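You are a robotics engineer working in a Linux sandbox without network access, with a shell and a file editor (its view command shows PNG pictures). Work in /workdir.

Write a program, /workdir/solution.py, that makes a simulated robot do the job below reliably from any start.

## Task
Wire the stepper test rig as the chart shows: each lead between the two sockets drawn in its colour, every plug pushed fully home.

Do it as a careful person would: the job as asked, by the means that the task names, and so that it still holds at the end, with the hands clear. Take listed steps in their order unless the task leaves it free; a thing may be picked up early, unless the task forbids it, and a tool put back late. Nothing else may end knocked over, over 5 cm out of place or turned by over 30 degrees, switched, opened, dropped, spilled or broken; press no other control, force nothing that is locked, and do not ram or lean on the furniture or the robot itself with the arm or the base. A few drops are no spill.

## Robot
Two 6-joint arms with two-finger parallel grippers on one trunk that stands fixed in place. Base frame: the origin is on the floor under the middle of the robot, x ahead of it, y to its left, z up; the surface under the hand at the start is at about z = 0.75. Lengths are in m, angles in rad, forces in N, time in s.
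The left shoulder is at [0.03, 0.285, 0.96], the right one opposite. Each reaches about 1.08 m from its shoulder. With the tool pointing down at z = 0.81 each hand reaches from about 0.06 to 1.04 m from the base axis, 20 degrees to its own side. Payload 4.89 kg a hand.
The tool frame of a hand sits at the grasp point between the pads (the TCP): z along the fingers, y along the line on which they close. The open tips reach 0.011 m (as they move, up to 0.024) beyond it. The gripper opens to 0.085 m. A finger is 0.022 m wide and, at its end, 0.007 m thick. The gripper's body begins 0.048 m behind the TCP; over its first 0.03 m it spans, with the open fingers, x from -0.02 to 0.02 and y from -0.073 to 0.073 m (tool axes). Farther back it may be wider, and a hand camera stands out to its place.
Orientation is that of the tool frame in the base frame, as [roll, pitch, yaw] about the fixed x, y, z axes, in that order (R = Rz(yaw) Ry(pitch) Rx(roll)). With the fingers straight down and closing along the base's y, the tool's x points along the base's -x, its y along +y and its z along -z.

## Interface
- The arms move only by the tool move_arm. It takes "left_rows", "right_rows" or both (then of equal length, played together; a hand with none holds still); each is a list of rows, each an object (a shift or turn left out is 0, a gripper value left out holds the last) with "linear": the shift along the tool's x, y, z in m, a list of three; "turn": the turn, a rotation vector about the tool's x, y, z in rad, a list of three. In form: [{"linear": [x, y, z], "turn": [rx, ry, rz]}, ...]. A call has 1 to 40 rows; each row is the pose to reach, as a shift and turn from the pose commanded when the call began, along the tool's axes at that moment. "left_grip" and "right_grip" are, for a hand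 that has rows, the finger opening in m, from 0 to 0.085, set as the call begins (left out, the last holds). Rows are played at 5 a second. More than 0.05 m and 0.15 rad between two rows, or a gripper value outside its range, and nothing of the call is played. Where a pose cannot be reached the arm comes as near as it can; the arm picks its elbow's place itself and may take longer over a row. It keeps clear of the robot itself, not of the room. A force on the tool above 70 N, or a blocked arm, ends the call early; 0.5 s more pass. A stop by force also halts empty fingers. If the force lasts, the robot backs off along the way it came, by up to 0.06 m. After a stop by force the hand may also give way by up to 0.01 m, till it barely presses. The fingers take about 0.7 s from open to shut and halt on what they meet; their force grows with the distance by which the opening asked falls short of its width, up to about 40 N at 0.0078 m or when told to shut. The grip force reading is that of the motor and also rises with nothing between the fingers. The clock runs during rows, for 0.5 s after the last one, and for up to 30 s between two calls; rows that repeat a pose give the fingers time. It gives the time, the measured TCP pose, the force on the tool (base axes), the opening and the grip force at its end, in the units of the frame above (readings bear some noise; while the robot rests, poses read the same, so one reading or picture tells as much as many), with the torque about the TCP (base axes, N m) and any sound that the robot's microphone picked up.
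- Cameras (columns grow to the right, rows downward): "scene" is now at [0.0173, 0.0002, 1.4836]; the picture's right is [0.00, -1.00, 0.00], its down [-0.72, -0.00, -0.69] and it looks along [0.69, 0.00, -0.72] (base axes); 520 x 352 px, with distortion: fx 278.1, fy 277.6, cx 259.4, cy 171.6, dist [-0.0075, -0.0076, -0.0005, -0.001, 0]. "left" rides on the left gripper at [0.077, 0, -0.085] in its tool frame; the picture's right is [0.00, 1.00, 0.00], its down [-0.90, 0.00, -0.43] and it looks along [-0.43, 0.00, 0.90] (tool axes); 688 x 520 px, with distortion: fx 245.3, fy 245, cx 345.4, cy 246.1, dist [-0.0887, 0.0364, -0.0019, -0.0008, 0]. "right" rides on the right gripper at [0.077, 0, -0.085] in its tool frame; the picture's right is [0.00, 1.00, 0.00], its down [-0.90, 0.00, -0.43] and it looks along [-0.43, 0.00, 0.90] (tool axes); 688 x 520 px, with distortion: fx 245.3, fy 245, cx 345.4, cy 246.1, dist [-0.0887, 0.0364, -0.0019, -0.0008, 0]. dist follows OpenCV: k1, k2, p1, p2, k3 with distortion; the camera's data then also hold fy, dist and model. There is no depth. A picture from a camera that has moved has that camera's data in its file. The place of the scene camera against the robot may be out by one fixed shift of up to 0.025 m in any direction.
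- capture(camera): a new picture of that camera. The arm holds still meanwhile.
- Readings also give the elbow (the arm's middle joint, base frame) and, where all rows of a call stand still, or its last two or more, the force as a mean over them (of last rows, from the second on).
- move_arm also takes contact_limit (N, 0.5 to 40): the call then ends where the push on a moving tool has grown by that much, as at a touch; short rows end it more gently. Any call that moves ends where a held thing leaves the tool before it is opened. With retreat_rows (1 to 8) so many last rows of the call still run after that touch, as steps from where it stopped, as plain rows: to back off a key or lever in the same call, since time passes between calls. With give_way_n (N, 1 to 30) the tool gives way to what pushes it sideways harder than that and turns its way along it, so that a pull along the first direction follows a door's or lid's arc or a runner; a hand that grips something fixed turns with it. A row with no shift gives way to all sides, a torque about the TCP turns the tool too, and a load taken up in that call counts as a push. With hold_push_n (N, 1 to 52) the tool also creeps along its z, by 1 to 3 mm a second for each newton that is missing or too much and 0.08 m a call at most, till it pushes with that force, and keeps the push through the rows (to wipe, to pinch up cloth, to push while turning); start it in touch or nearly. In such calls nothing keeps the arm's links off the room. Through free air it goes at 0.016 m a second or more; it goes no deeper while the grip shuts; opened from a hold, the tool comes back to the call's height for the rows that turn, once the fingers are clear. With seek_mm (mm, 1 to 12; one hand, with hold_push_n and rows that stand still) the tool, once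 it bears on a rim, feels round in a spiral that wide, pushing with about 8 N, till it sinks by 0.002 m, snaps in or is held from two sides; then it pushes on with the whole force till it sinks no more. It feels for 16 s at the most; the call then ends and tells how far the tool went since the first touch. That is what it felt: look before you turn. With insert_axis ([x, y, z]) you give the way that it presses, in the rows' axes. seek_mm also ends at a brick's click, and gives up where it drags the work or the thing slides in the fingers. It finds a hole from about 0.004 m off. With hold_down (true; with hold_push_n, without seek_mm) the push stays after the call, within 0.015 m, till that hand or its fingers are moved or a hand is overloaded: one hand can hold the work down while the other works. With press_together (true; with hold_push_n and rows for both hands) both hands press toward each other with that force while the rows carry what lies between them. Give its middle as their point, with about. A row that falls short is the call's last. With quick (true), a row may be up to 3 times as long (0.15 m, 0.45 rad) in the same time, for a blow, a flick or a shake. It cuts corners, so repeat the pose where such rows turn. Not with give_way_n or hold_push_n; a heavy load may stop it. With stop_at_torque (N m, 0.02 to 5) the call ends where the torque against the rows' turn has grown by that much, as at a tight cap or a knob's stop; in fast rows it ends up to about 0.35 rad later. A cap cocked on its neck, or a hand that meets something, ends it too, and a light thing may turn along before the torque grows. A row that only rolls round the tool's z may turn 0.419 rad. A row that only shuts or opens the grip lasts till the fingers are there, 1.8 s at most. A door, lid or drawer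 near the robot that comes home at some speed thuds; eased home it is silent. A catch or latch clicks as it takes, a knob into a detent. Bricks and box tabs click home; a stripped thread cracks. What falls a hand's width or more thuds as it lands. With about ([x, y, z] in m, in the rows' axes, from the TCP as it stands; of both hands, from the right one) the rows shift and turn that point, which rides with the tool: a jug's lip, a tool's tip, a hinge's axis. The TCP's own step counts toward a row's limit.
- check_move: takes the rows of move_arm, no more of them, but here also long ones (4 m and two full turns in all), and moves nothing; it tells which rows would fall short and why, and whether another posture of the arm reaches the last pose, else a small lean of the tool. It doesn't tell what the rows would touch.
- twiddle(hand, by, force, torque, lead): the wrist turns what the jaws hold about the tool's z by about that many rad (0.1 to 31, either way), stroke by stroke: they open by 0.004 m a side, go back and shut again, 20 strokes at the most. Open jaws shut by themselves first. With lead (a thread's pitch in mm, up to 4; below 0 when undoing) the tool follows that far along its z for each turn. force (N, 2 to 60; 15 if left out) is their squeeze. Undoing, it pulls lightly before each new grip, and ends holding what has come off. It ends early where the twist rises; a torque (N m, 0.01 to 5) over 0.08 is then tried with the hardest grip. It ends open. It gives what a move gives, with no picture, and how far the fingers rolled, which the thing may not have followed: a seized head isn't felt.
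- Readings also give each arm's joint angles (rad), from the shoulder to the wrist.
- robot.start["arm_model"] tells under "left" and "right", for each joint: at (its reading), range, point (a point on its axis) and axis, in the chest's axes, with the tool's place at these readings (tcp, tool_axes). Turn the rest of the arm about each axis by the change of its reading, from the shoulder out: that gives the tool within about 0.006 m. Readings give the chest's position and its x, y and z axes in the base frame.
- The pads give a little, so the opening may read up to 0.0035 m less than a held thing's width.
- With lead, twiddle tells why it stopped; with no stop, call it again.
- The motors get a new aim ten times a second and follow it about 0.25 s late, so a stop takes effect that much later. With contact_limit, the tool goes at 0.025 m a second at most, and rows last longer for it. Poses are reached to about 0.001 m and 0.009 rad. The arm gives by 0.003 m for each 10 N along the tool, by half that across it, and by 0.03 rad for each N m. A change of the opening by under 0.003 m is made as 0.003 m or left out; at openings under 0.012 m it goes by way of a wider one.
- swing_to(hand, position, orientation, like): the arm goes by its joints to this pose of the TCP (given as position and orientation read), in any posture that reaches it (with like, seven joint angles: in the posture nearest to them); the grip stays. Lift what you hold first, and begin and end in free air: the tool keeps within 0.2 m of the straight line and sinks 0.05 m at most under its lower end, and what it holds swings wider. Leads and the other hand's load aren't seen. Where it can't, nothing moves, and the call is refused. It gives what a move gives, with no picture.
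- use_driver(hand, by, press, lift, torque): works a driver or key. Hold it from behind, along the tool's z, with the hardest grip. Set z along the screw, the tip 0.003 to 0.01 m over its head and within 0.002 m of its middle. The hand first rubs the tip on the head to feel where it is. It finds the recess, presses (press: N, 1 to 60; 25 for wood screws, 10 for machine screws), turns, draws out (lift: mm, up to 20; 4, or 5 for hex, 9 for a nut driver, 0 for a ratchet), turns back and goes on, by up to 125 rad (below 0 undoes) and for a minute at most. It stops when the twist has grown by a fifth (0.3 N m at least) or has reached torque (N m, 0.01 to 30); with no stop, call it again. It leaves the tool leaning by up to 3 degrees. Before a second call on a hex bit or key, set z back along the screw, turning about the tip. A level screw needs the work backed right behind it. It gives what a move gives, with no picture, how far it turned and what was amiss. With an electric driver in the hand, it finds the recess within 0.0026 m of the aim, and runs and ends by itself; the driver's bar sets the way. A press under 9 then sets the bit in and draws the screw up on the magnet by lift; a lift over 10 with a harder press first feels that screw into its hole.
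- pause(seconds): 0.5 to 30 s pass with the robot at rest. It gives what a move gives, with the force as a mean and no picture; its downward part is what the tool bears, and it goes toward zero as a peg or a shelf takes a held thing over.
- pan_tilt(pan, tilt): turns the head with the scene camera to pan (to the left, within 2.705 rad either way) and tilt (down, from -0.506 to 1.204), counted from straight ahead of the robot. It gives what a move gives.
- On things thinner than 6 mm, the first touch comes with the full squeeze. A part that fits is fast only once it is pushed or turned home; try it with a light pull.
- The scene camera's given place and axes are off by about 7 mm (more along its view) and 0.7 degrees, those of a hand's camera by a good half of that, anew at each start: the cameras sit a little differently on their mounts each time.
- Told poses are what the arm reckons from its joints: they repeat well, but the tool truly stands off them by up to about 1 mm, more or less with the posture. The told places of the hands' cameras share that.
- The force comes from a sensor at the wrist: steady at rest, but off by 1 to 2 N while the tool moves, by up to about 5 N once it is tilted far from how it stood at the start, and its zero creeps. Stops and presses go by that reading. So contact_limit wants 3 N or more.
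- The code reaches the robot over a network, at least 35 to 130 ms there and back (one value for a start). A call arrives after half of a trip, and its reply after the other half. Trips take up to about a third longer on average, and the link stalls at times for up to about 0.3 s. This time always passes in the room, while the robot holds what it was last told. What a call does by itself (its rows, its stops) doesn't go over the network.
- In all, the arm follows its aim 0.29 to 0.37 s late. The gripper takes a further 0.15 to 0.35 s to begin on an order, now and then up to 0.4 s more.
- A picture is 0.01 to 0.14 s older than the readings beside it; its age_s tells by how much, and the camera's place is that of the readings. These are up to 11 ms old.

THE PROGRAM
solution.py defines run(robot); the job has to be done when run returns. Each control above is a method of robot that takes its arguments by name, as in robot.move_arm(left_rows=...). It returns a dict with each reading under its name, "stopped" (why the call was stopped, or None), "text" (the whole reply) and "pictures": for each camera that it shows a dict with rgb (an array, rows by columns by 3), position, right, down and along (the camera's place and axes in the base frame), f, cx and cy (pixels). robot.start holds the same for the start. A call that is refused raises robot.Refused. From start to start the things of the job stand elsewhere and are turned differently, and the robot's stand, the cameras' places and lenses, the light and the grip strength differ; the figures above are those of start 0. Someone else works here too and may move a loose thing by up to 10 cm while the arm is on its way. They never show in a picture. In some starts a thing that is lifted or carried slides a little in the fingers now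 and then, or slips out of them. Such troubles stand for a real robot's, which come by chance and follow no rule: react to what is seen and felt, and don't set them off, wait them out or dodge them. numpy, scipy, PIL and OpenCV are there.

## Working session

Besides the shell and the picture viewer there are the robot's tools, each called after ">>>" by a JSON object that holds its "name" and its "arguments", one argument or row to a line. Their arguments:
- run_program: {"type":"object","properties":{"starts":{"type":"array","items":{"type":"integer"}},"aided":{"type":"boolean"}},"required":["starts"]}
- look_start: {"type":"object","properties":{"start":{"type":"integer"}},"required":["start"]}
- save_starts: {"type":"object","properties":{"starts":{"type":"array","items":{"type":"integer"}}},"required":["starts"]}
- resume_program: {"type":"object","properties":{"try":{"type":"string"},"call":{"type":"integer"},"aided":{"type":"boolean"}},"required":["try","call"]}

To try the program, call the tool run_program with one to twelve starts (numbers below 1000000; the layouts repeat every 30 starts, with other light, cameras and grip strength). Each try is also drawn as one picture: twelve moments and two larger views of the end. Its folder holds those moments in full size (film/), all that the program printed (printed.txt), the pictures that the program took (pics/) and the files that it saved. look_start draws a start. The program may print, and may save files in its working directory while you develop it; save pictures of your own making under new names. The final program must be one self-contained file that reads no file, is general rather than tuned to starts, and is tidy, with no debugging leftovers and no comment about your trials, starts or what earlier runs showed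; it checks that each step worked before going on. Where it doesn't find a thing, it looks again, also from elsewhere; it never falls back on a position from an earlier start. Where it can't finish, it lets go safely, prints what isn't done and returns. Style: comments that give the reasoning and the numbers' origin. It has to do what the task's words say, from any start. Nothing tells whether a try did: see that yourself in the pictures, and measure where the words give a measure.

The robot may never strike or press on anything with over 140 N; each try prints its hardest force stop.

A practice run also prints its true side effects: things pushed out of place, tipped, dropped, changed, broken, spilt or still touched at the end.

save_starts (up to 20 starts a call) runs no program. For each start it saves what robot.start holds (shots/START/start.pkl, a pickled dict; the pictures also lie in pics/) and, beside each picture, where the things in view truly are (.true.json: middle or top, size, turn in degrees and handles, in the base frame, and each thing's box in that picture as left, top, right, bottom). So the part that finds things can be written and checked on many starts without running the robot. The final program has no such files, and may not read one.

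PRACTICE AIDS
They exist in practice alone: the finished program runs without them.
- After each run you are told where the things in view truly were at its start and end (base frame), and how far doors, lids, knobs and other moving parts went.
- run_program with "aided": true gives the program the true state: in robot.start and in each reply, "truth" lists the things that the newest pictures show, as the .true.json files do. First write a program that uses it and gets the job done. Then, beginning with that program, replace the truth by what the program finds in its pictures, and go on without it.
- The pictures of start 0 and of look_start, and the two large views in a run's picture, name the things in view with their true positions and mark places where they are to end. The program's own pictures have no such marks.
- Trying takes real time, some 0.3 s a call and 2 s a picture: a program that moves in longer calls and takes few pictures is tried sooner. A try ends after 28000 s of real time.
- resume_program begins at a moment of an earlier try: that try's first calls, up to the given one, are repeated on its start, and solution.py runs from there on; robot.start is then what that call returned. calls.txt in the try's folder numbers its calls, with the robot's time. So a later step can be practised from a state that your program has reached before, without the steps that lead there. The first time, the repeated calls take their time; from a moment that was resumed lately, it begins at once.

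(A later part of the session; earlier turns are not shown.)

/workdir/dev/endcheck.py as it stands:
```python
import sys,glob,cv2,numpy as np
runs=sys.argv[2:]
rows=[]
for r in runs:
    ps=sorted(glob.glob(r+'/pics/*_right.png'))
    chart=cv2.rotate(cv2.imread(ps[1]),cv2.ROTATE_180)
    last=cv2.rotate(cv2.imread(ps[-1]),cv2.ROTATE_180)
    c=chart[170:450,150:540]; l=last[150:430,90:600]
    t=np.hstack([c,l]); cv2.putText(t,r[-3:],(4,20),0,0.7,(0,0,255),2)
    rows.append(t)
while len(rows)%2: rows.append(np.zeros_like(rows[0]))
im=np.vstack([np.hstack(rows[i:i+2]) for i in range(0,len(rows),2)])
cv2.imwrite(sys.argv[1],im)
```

View /tmp/e3.png

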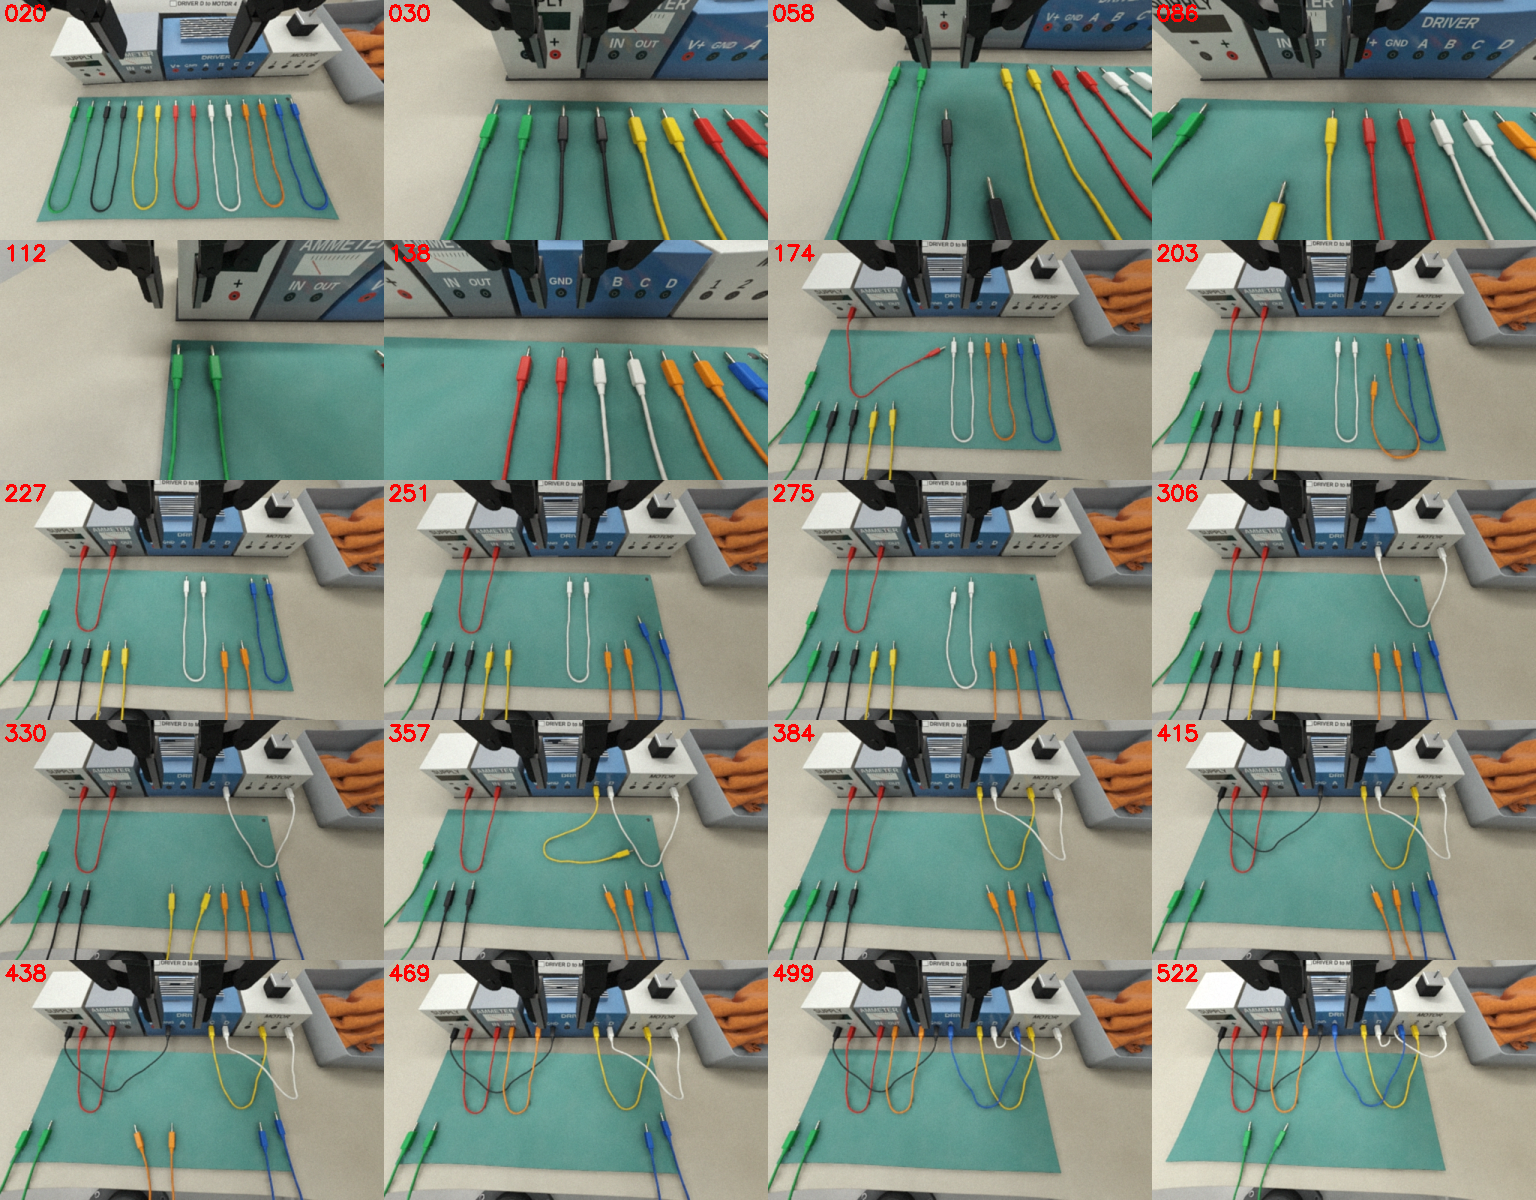

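```bash
cd /workdir && python3 - <<'E'
import glob,cv2,numpy as np
ims=[]
for n in ('469','485','499','589'):
    i=cv2.rotate(cv2.imread(f'runs/035_start418/pics/{n}_right.png'),cv2.ROTATE_180)[190:390,340:600]; i=cv2.resize(i,None,fx=3,fy=3,interpolation=cv2.INTER_CUBIC); cv2.putText(i,n,(4,20),0,0.7,(0,0,255),2); ims.append(i)
cv2.imwrite('/tmp/e3.png',np.vstack([np.hstack(ims[k:k+2]) for k in (0,2)]))
E
sed -n 486,502p runs/035_start418/calls.txt | cut -c1-250
```

```text
486 825.6 s move_arm
487 826.9 s move_arm
488 830.2 s move_arm
489 831.4 s move_arm
490 832.7 s move_arm
491 834.0 s move_arm
492 835.9 s move_arm
493 836.0 s capture
494 838.4 s move_arm
495 838.5 s capture
496 840.5 s move_arm
497 843.2 s move_arm
498 844.7 s move_arm
499 847.0 s move_arm
500 848.2 s move_arm
501 849.5 s move_arm
502 850.8 s move_arm
```

View /tmp/e3.png

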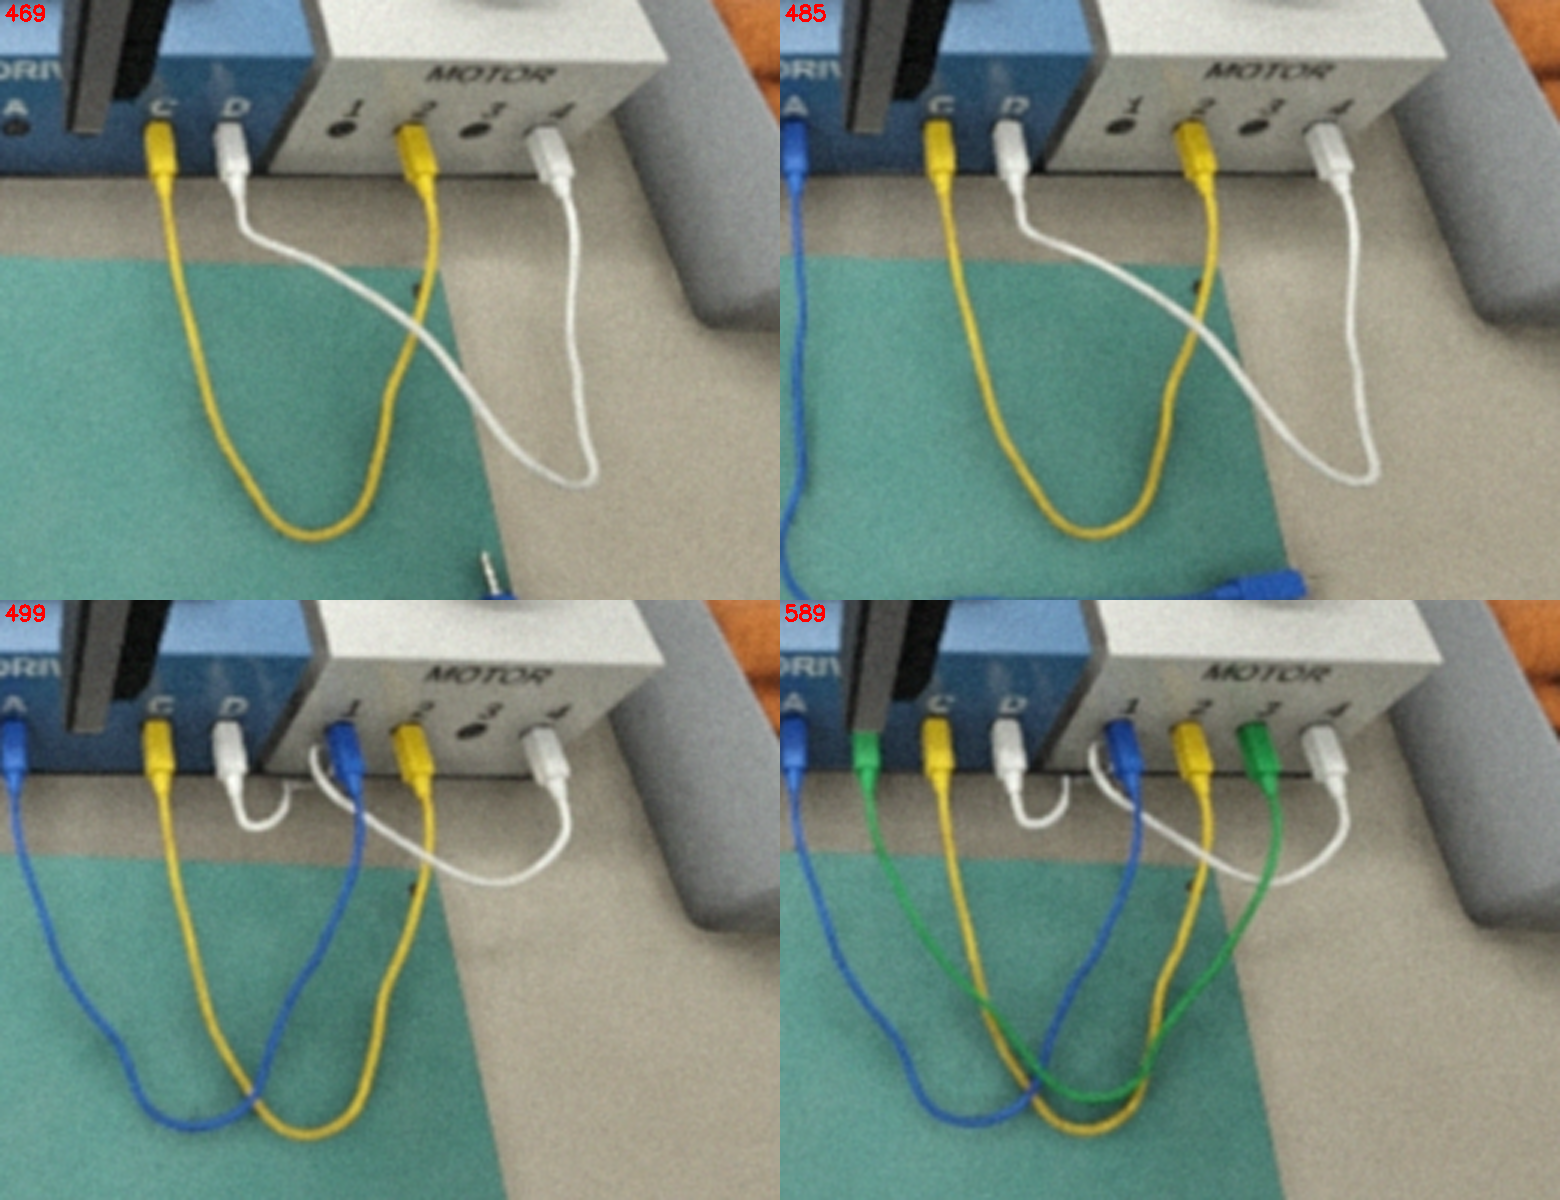

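>>> {"name": "run_program", "arguments": {
  "starts": [510,511,513,514,516,517,518,521,522]
}}

```text
start 510: the program ran to its end; ended at 889 s after 543 calls; force stops 0; side effects: none; picture: runs/036_start510/film.png
truly, at the start (base frame, m): test lead middle [0.567, 0.053, 0.759]; banana plug middle [0.69, 0.072, 0.762], turned -91.0 degrees; banana plug middle [0.689, 0.03, 0.762], turned -91.0 degrees; test lead middle [0.565, -0.115, 0.759]; banana plug middle [0.687, -0.096, 0.762], turned -91.0 degrees; banana plug middle [0.686, -0.138, 0.762], turned -91.0 degrees; test lead middle [0.562, -0.283, 0.759]; banana plug middle [0.684, -0.264, 0.762], turned -91.0 degrees; banana plug middle [0.684, -0.306, 0.762], turned -91.0 degrees; test lead middle [0.56, -0.367, 0.759]; banana plug middle [0.683, -0.348, 0.762], turned -91.0 degrees; banana plug middle [0.682, -0.39, 0.762], turned -91.0 degrees; test lead middle [0.569, 0.137, 0.759]; banana plug middle [0.691, 0.156, 0.762], turned -91.0 degrees; banana plug middle [0.691, 0.114, 0.762], turned -91.0 degrees; test lead middle [0.566, -0.031, 0.759]
truly, at the end (base frame, m): test lead middle [0.688, 0.049, 0.785]; banana plug middle [0.786, 0.178, 0.8], turned -89.0 degrees; banana plug middle [0.788, -0.078, 0.8], turned -90.0 degrees; test lead middle [0.668, 0.1, 0.778]; banana plug middle [0.787, 0.14, 0.8], turned -90.0 degrees; banana plug middle [0.787, 0.063, 0.8], turned -90.0 degrees; test lead middle [0.669, 0.0, 0.78]; banana plug middle [0.788, 0.025, 0.8], turned -90.0 degrees; banana plug middle [0.788, -0.042, 0.8], turned -90.0 degrees; test lead middle [0.676, -0.198, 0.78]; banana plug middle [0.789, -0.114, 0.8], turned -89.0 degrees; banana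 plug middle [0.79, -0.282, 0.8], turned -89.0 degrees; test lead middle [0.681, -0.251, 0.784]; banana plug middle [0.789, -0.15, 0.8], turned -89.0 degrees; banana plug middle [0.791, -0.354, 0.8], turned -89.0 degrees; test lead middle [0.674, -0.253, 0.779]
orange lead: the plug did not go into DRIVER V+
All seven leads are home.

start 511: the program ran to its end; ended at 993 s after 581 calls; force stops 0; side effects: none; picture: runs/036_start511/film.png
truly, at the start (base frame, m): test lead middle [0.427, 0.048, 0.759]; banana plug middle [0.549, 0.069, 0.762], turned -90.0 degrees; banana plug middle [0.549, 0.027, 0.762], turned -90.0 degrees; test lead middle [0.427, -0.12, 0.759]; banana plug middle [0.55, -0.099, 0.762], turned -90.0 degrees; banana plug middle [0.55, -0.141, 0.762], turned -90.0 degrees; test lead middle [0.427, -0.288, 0.759]; banana plug middle [0.55, -0.267, 0.762], turned -90.0 degrees; banana plug middle [0.55, -0.309, 0.762], turned -90.0 degrees; test lead middle [0.427, -0.372, 0.759]; banana plug middle [0.549, -0.351, 0.762], turned -90.0 degrees; banana plug middle [0.55, -0.393, 0.762], turned -90.0 degrees; test lead middle [0.427, 0.132, 0.759]; banana plug middle [0.549, 0.153, 0.762], turned -90.0 degrees; banana plug middle [0.549, 0.111, 0.762], turned -90.0 degrees; test lead middle [0.427, -0.036, 0.759]
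truly, at the end (base frame, m): test lead middle [0.515, 0.024, 0.785]; banana plug middle [0.614, 0.152, 0.8], turned -90.0 degrees; banana plug middle [0.613, -0.104, 0.8], turned -90.0 degrees; test lead middle [0.495, 0.076, 0.778]; banana plug middle [0.614, 0.114, 0.8], turned -90.0 degrees; banana plug middle [0.613, 0.037, 0.8], turned -90.0 degrees; test lead middle [0.494, -0.032, 0.78]; banana plug middle [0.613, -0.001, 0.8], turned -90.0 degrees; banana plug middle [0.613, -0.068, 0.8], turned -90.0 degrees; test lead middle [0.5, -0.226, 0.78]; banana plug middle [0.613, -0.14, 0.8], turned -90.0 degrees; banana plug middle [0.613, -0.308, 0.8], turned -90.0 degrees; test lead middle [0.504, -0.279, 0.784]; banana plug middle [0.613, -0.176, 0.8], turned -90.0 degrees; banana plug middle [0.613, -0.38, 0.8], turned -90.0 degrees; test lead middle [0.498, -0.275, 0.779]
All seven leads are home.

start 513: the program ran to its end; ended at 975 s after 575 calls; force stops 0; side effects: none; picture: runs/036_start513/film.png
truly, at the start (base frame, m): test lead middle [0.527, -0.052, 0.759]; banana plug middle [0.649, -0.031, 0.762], turned -90.0 degrees; banana plug middle [0.649, -0.073, 0.762], turned -90.0 degrees; test lead middle [0.527, -0.22, 0.759]; banana plug middle [0.65, -0.199, 0.762], turned -90.0 degrees; banana plug middle [0.65, -0.241, 0.762], turned -90.0 degrees; test lead middle [0.527, -0.388, 0.759]; banana plug middle [0.65, -0.367, 0.762], turned -90.0 degrees; banana plug middle [0.65, -0.409, 0.762], turned -90.0 degrees; test lead middle [0.527, -0.472, 0.759]; banana plug middle [0.649, -0.451, 0.762], turned -90.0 degrees; banana plug middle [0.65, -0.493, 0.762], turned -90.0 degrees; test lead middle [0.527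, 0.032, 0.759]; banana plug middle [0.649, 0.053, 0.762], turned -90.0 degrees; banana plug middle [0.649, 0.011, 0.762], turned -90.0 degrees; test lead middle [0.527, -0.136, 0.759]
truly, at the end (base frame, m): test lead middle [0.607, -0.092, 0.785]; banana plug middle [0.7, 0.038, 0.8], turned -88.0 degrees; banana plug middle [0.711, -0.217, 0.8], turned -88.0 degrees; test lead middle [0.585, -0.044, 0.778]; banana plug middle [0.702, 0.0, 0.8], turned -88.0 degrees; banana plug middle [0.705, -0.077, 0.8], turned -88.0 degrees; test lead middle [0.589, -0.148, 0.78]; banana plug middle [0.706, -0.115, 0.8], turned -88.0 degrees; banana plug middle [0.709, -0.182, 0.8], turned -88.0 degrees; test lead middle [0.602, -0.342, 0.78]; banana plug middle [0.712, -0.254, 0.8], turned -88.0 degrees; banana plug middle [0.719, -0.421, 0.8], turned -88.0 degrees; test lead middle [0.608, -0.395, 0.784]; banana plug middle [0.713, -0.29, 0.8], turned -87.0 degrees; banana plug middle [0.721, -0.493, 0.8], turned -88.0 degrees; test lead middle [0.602, -0.392, 0.778]
All seven leads are home.

start 514: the program ran to its end; ended at 959 s after 574 calls; force stops 0; side effects: none; picture: runs/036_start514/film.png
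truly, at the start (base frame, m): test lead middle [0.477, -0.002, 0.759]; banana plug middle [0.599, 0.019, 0.762], turned -90.0 degrees; banana plug middle [0.599, -0.023, 0.762], turned -90.0 degrees; test lead middle [0.477, -0.17, 0.759]; banana plug middle [0.6, -0.149, 0.762], turned -90.0 degrees; banana plug middle [0.6, -0.191, 0.762], turned -90.0 degrees; test lead middle [0.477, -0.338, 0.759]; banana plug middle [0.6, -0.317, 0.762], turned -90.0 degrees; banana plug middle [0.6, -0.359, 0.762], turned -90.0 degrees; test lead middle [0.477, -0.422, 0.759]; banana plug middle [0.599, -0.401, 0.762], turned -90.0 degrees; banana plug middle [0.6, -0.443, 0.762], turned -90.0 degrees; test lead middle [0.477, 0.082, 0.759]; banana plug middle [0.599, 0.103, 0.762], turned -90.0 degrees; banana plug middle [0.599, 0.061, 0.762], turned -90.0 degrees; test lead middle [0.477, -0.086, 0.759]
truly, at the end (base frame, m): test lead middle [0.57, -0.004, 0.785]; banana plug middle [0.661, 0.128, 0.8], turned -86.0 degrees; banana plug middle [0.676, -0.127, 0.8], turned -87.0 degrees; test lead middle [0.546, 0.045, 0.778]; banana plug middle [0.663, 0.091, 0.8], turned -87.0 degrees; banana plug middle [0.667, 0.014, 0.8], turned -87.0 degrees; test lead middle [0.552, -0.059, 0.78]; banana plug middle [0.67, -0.024, 0.8], turned -87.0 degrees; banana plug middle [0.674, -0.091, 0.8], turned -87.0 degrees; test lead middle [0.57, -0.253, 0.78]; banana plug middle [0.678, -0.163, 0.8], turned -87.0 degrees; banana plug middle [0.688, -0.331, 0.8], turned -87.0 degrees; test lead middle [0.577, -0.305, 0.784]; banana plug middle [0.68, -0.199, 0.8], turned -87.0 degrees; banana plug middle [0.692, -0.402, 0.8], turned -87.0 degrees; test lead middle [0.57,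 -0.305, 0.779]
All seven leads are home.

start 516: the program ran to its end; ended at 1024 s after 598 calls; force stops 0; side effects: none; picture: runs/036_start516/film.png
truly, at the start (base frame, m): test lead middle [0.459, 0.001, 0.759]; banana plug middle [0.581, 0.024, 0.762], turned -89.0 degrees; banana plug middle [0.581, -0.018, 0.762], turned -89.0 degrees; test lead middle [0.461, -0.167, 0.759]; banana plug middle [0.583, -0.144, 0.762], turned -89.0 degrees; banana plug middle [0.583, -0.186, 0.762], turned -89.0 degrees; test lead middle [0.463, -0.335, 0.759]; banana plug middle [0.585, -0.312, 0.762], turned -89.0 degrees; banana plug middle [0.586, -0.354, 0.762], turned -89.0 degrees; test lead middle [0.464, -0.419, 0.759]; banana plug middle [0.586, -0.396, 0.762], turned -89.0 degrees; banana plug middle [0.587, -0.438, 0.762], turned -89.0 degrees; test lead middle [0.457, 0.085, 0.759]; banana plug middle [0.58, 0.108, 0.762], turned -89.0 degrees; banana plug middle [0.58, 0.066, 0.762], turned -89.0 degrees; test lead middle [0.46, -0.083, 0.759]
truly, at the end (base frame, m): test lead middle [0.569, -0.039, 0.785]; banana plug middle [0.666, 0.09, 0.8], turned -89.0 degrees; banana plug middle [0.67, -0.166, 0.8], turned -89.0 degrees; test lead middle [0.548, 0.01, 0.778]; banana plug middle [0.666, 0.052, 0.8], turned -89.0 degrees; banana plug middle [0.668, -0.025, 0.8], turned -89.0 degrees; test lead middle [0.549, -0.094, 0.78]; banana plug middle [0.668, -0.063, 0.8], turned -89.0 degrees; banana plug middle [0.669, -0.13, 0.8], turned -89.0 degrees; test lead middle [0.558, -0.287, 0.78]; banana plug middle [0.67, -0.202, 0.8], turned -89.0 degrees; banana plug middle [0.673, -0.37, 0.8], turned -89.0 degrees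; test lead middle [0.563, -0.341, 0.784]; banana plug middle [0.671, -0.238, 0.8], turned -89.0 degrees; banana plug middle [0.674, -0.442, 0.8], turned -89.0 degrees; test lead middle [0.556, -0.342, 0.778]
white lead: the hand did not arrive (stopped in row 7 (right hand): the held thing left the tool; the commanded pose is now the measured one)
All seven leads are home.

start 517: the program ran to its end; ended at 1001 s after 577 calls; force stops 0; side effects: none; picture: runs/036_start517/film.png
truly, at the start (base frame, m): test lead middle [0.427, -0.002, 0.759]; banana plug middle [0.549, 0.019, 0.762], turned -90.0 degrees; banana plug middle [0.55, -0.023, 0.762], turned -90.0 degrees; test lead middle [0.427, -0.17, 0.759]; banana plug middle [0.55, -0.149, 0.762], turned -90.0 degrees; banana plug middle [0.55, -0.191, 0.762], turned -90.0 degrees; test lead middle [0.428, -0.338, 0.759]; banana plug middle [0.55, -0.317, 0.762], turned -90.0 degrees; banana plug middle [0.55, -0.359, 0.762], turned -90.0 degrees; test lead middle [0.427, -0.422, 0.759]; banana plug middle [0.55, -0.401, 0.762], turned -90.0 degrees; banana plug middle [0.55, -0.443, 0.762], turned -90.0 degrees; test lead middle [0.427, 0.082, 0.759]; banana plug middle [0.549, 0.103, 0.762], turned -90.0 degrees; banana plug middle [0.549, 0.061, 0.762], turned -90.0 degrees; test lead middle [0.428, -0.086, 0.759]
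truly, at the end (base frame, m): test lead middle [0.52, 0.0, 0.785]; banana plug middle [0.622, 0.126, 0.8], turned -91.0 degrees; banana plug middle [0.615, -0.13, 0.8], turned -92.0 degrees; test lead middle [0.501, 0.056, 0.778]; banana plug middle [0.621, 0.088, 0.8], turned -92.0 degrees; banana plug middle [0.619, 0.011, 0.8], turned -92.0 degrees; test lead middle [0.498, -0.055, 0.78]; banana plug middle [0.618, -0.027, 0.8], turned -92.0 degrees; banana plug middle [0.616, -0.094, 0.8], turned -92.0 degrees; test lead middle [0.499, -0.249, 0.78]; banana plug middle [0.614, -0.166, 0.8], turned -92.0 degrees; banana plug middle [0.61, -0.334, 0.8], turned -92.0 degrees; test lead middle [0.501, -0.301, 0.784]; banana plug middle [0.613, -0.202, 0.8], turned -91.0 degrees; banana plug middle [0.608, -0.406, 0.8], turned -91.0 degrees; test lead middle [0.495, -0.302, 0.779]
All seven leads are home.

start 518: the program ran to its end; ended at 1106 s after 603 calls; force stops 0; side effects: none; picture: runs/036_start518/film.png
truly, at the start (base frame, m): test lead middle [0.477, -0.052, 0.759]; banana plug middle [0.599, -0.031, 0.762], turned -90.0 degrees; banana plug middle [0.599, -0.073, 0.762], turned -90.0 degrees; test lead middle [0.477, -0.22, 0.759]; banana plug middle [0.6, -0.199, 0.762], turned -90.0 degrees; banana plug middle [0.6, -0.241, 0.762], turned -90.0 degrees; test lead middle [0.477, -0.388, 0.759]; banana plug middle [0.6, -0.367, 0.762], turned -90.0 degrees; banana plug middle [0.6, -0.409, 0.762], turned -90.0 degrees; test lead middle [0.477, -0.472, 0.759]; banana plug middle [0.599, -0.451, 0.762], turned -90.0 degrees; banana plug middle [0.6, -0.493, 0.762], turned -90.0 degrees; test lead middle [0.477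, 0.032, 0.759]; banana plug middle [0.599, 0.053, 0.762], turned -90.0 degrees; banana plug middle [0.599, 0.011, 0.762], turned -90.0 degrees; test lead middle [0.477, -0.136, 0.759]
truly, at the end (base frame, m): test lead middle [0.571, -0.015, 0.785]; banana plug middle [0.663, 0.118, 0.8], turned -87.0 degrees; banana plug middle [0.677, -0.138, 0.8], turned -87.0 degrees; test lead middle [0.548, 0.041, 0.778]; banana plug middle [0.665, 0.08, 0.8], turned -87.0 degrees; banana plug middle [0.669, 0.003, 0.8], turned -87.0 degrees; test lead middle [0.554, -0.069, 0.78]; banana plug middle [0.671, -0.035, 0.8], turned -87.0 degrees; banana plug middle [0.675, -0.102, 0.8], turned -87.0 degrees; test lead middle [0.57, -0.263, 0.78]; banana plug middle [0.679, -0.174, 0.8], turned -87.0 degrees; banana plug middle [0.688, -0.342, 0.8], turned -87.0 degrees; test lead middle [0.577, -0.315, 0.784]; banana plug middle [0.681, -0.21, 0.8], turned -87.0 degrees; banana plug middle [0.692, -0.413, 0.8], turned -87.0 degrees; test lead middle [0.57, -0.319, 0.779]
red lead: the plug did not go into SUPPLY +
All seven leads are home.

start 521: the program ran to its end; ended at 1013 s after 606 calls; force stops 0; side effects: none; picture: runs/036_start521/film.png
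truly, at the start (base frame, m): test lead middle [0.527, 0.048, 0.759]; banana plug middle [0.649, 0.069, 0.762], turned -90.0 degrees; banana plug middle [0.649, 0.027, 0.762], turned -90.0 degrees; test lead middle [0.527, -0.12, 0.759]; banana plug middle [0.65, -0.099, 0.762], turned -90.0 degrees; banana plug middle [0.65, -0.141, 0.762], turned -90.0 degrees; test lead middle [0.528, -0.288, 0.759]; banana plug middle [0.65, -0.267, 0.762], turned -90.0 degrees; banana plug middle [0.65, -0.309, 0.762], turned -90.0 degrees; test lead middle [0.527, -0.372, 0.759]; banana plug middle [0.65, -0.351, 0.762], turned -90.0 degrees; banana plug middle [0.65, -0.393, 0.762], turned -90.0 degrees; test lead middle [0.527, 0.132, 0.759]; banana plug middle [0.649, 0.153, 0.762], turned -90.0 degrees; banana plug middle [0.649, 0.111, 0.762], turned -90.0 degrees; test lead middle [0.527, -0.036, 0.759]
truly, at the end (base frame, m): test lead middle [0.631, -0.019, 0.785]; banana plug middle [0.724, 0.112, 0.8], turned -87.0 degrees; banana plug middle [0.735, -0.143, 0.8], turned -88.0 degrees; test lead middle [0.609, 0.03, 0.778]; banana plug middle [0.726, 0.074, 0.8], turned -87.0 degrees; banana plug middle [0.729, -0.002, 0.8], turned -87.0 degrees; test lead middle [0.613, -0.074, 0.78]; banana plug middle [0.731, -0.04, 0.8], turned -87.0 degrees; banana plug middle [0.734, -0.107, 0.8], turned -87.0 degrees; test lead middle [0.628, -0.267, 0.78]; banana plug middle [0.737, -0.179, 0.8], turned -87.0 degrees; banana plug middle [0.745, -0.347, 0.8], turned -87.0 degrees; test lead middle [0.634, -0.321, 0.784]; banana plug middle [0.739, -0.215, 0.8], turned -87.0 degrees; banana plug middle [0.748, -0.419, 0.8], turned -87.0 degrees; test lead middle [0.627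, -0.319, 0.778]
All seven leads are home.

start 522: the program ran to its end; ended at 1106 s after 649 calls; force stops 0; side effects: none; picture: runs/036_start522/film.png
truly, at the start (base frame, m): test lead middle [0.427, -0.052, 0.759]; banana plug middle [0.549, -0.031, 0.762], turned -90.0 degrees; banana plug middle [0.549, -0.073, 0.762], turned -90.0 degrees; test lead middle [0.427, -0.22, 0.759]; banana plug middle [0.55, -0.199, 0.762], turned -90.0 degrees; banana plug middle [0.55, -0.241, 0.762], turned -90.0 degrees; test lead middle [0.427, -0.388, 0.759]; banana plug middle [0.55, -0.367, 0.762], turned -90.0 degrees; banana plug middle [0.55, -0.409, 0.762], turned -90.0 degrees; test lead middle [0.427, -0.472, 0.759]; banana plug middle [0.549, -0.451, 0.762], turned -90.0 degrees; banana plug middle [0.55, -0.493, 0.762], turned -90.0 degrees; test lead middle [0.427, 0.032, 0.759]; banana plug middle [0.549, 0.053, 0.762], turned -90.0 degrees; banana plug middle [0.549, 0.011, 0.762], turned -90.0 degrees; test lead middle [0.427, -0.136, 0.759]
truly, at the end (base frame, m): test lead middle [0.534, -0.071, 0.784]; banana plug middle [0.63, 0.058, 0.8], turned -89.0 degrees; banana plug middle [0.635, -0.198, 0.8], turned -89.0 degrees; test lead middle [0.513, -0.022, 0.778]; banana plug middle [0.631, 0.02, 0.8], turned -89.0 degrees; banana plug middle [0.632, -0.057, 0.8], turned -89.0 degrees; test lead middle [0.515, -0.128, 0.78]; banana plug middle [0.633, -0.095, 0.8], turned -89.0 degrees; banana plug middle [0.635, -0.162, 0.8], turned -89.0 degrees; test lead middle [0.525, -0.323, 0.781]; banana plug middle [0.636, -0.234, 0.8], turned -89.0 degrees; banana plug middle [0.64, -0.402, 0.8], turned -89.0 degrees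; test lead middle [0.53, -0.368, 0.785]; banana plug middle [0.637, -0.27, 0.8], turned -89.0 degrees; banana plug middle [0.642, -0.474, 0.8], turned -89.0 degrees; test lead middle [0.524, -0.372, 0.779]
white lead: the hand did not arrive (stopped in row 8 (right hand): the held thing left the tool; the commanded pose is now the measured one)
white lead: the plug has shifted in the fingers
blue lead: the plug has shifted in the fingers
green lead: the plug has shifted in the fingers
All seven leads are home.
```

```bash
cd /workdir && python3 dev/endcheck.py /tmp/e1.png runs/036_start*
```

```text
(no output)
```

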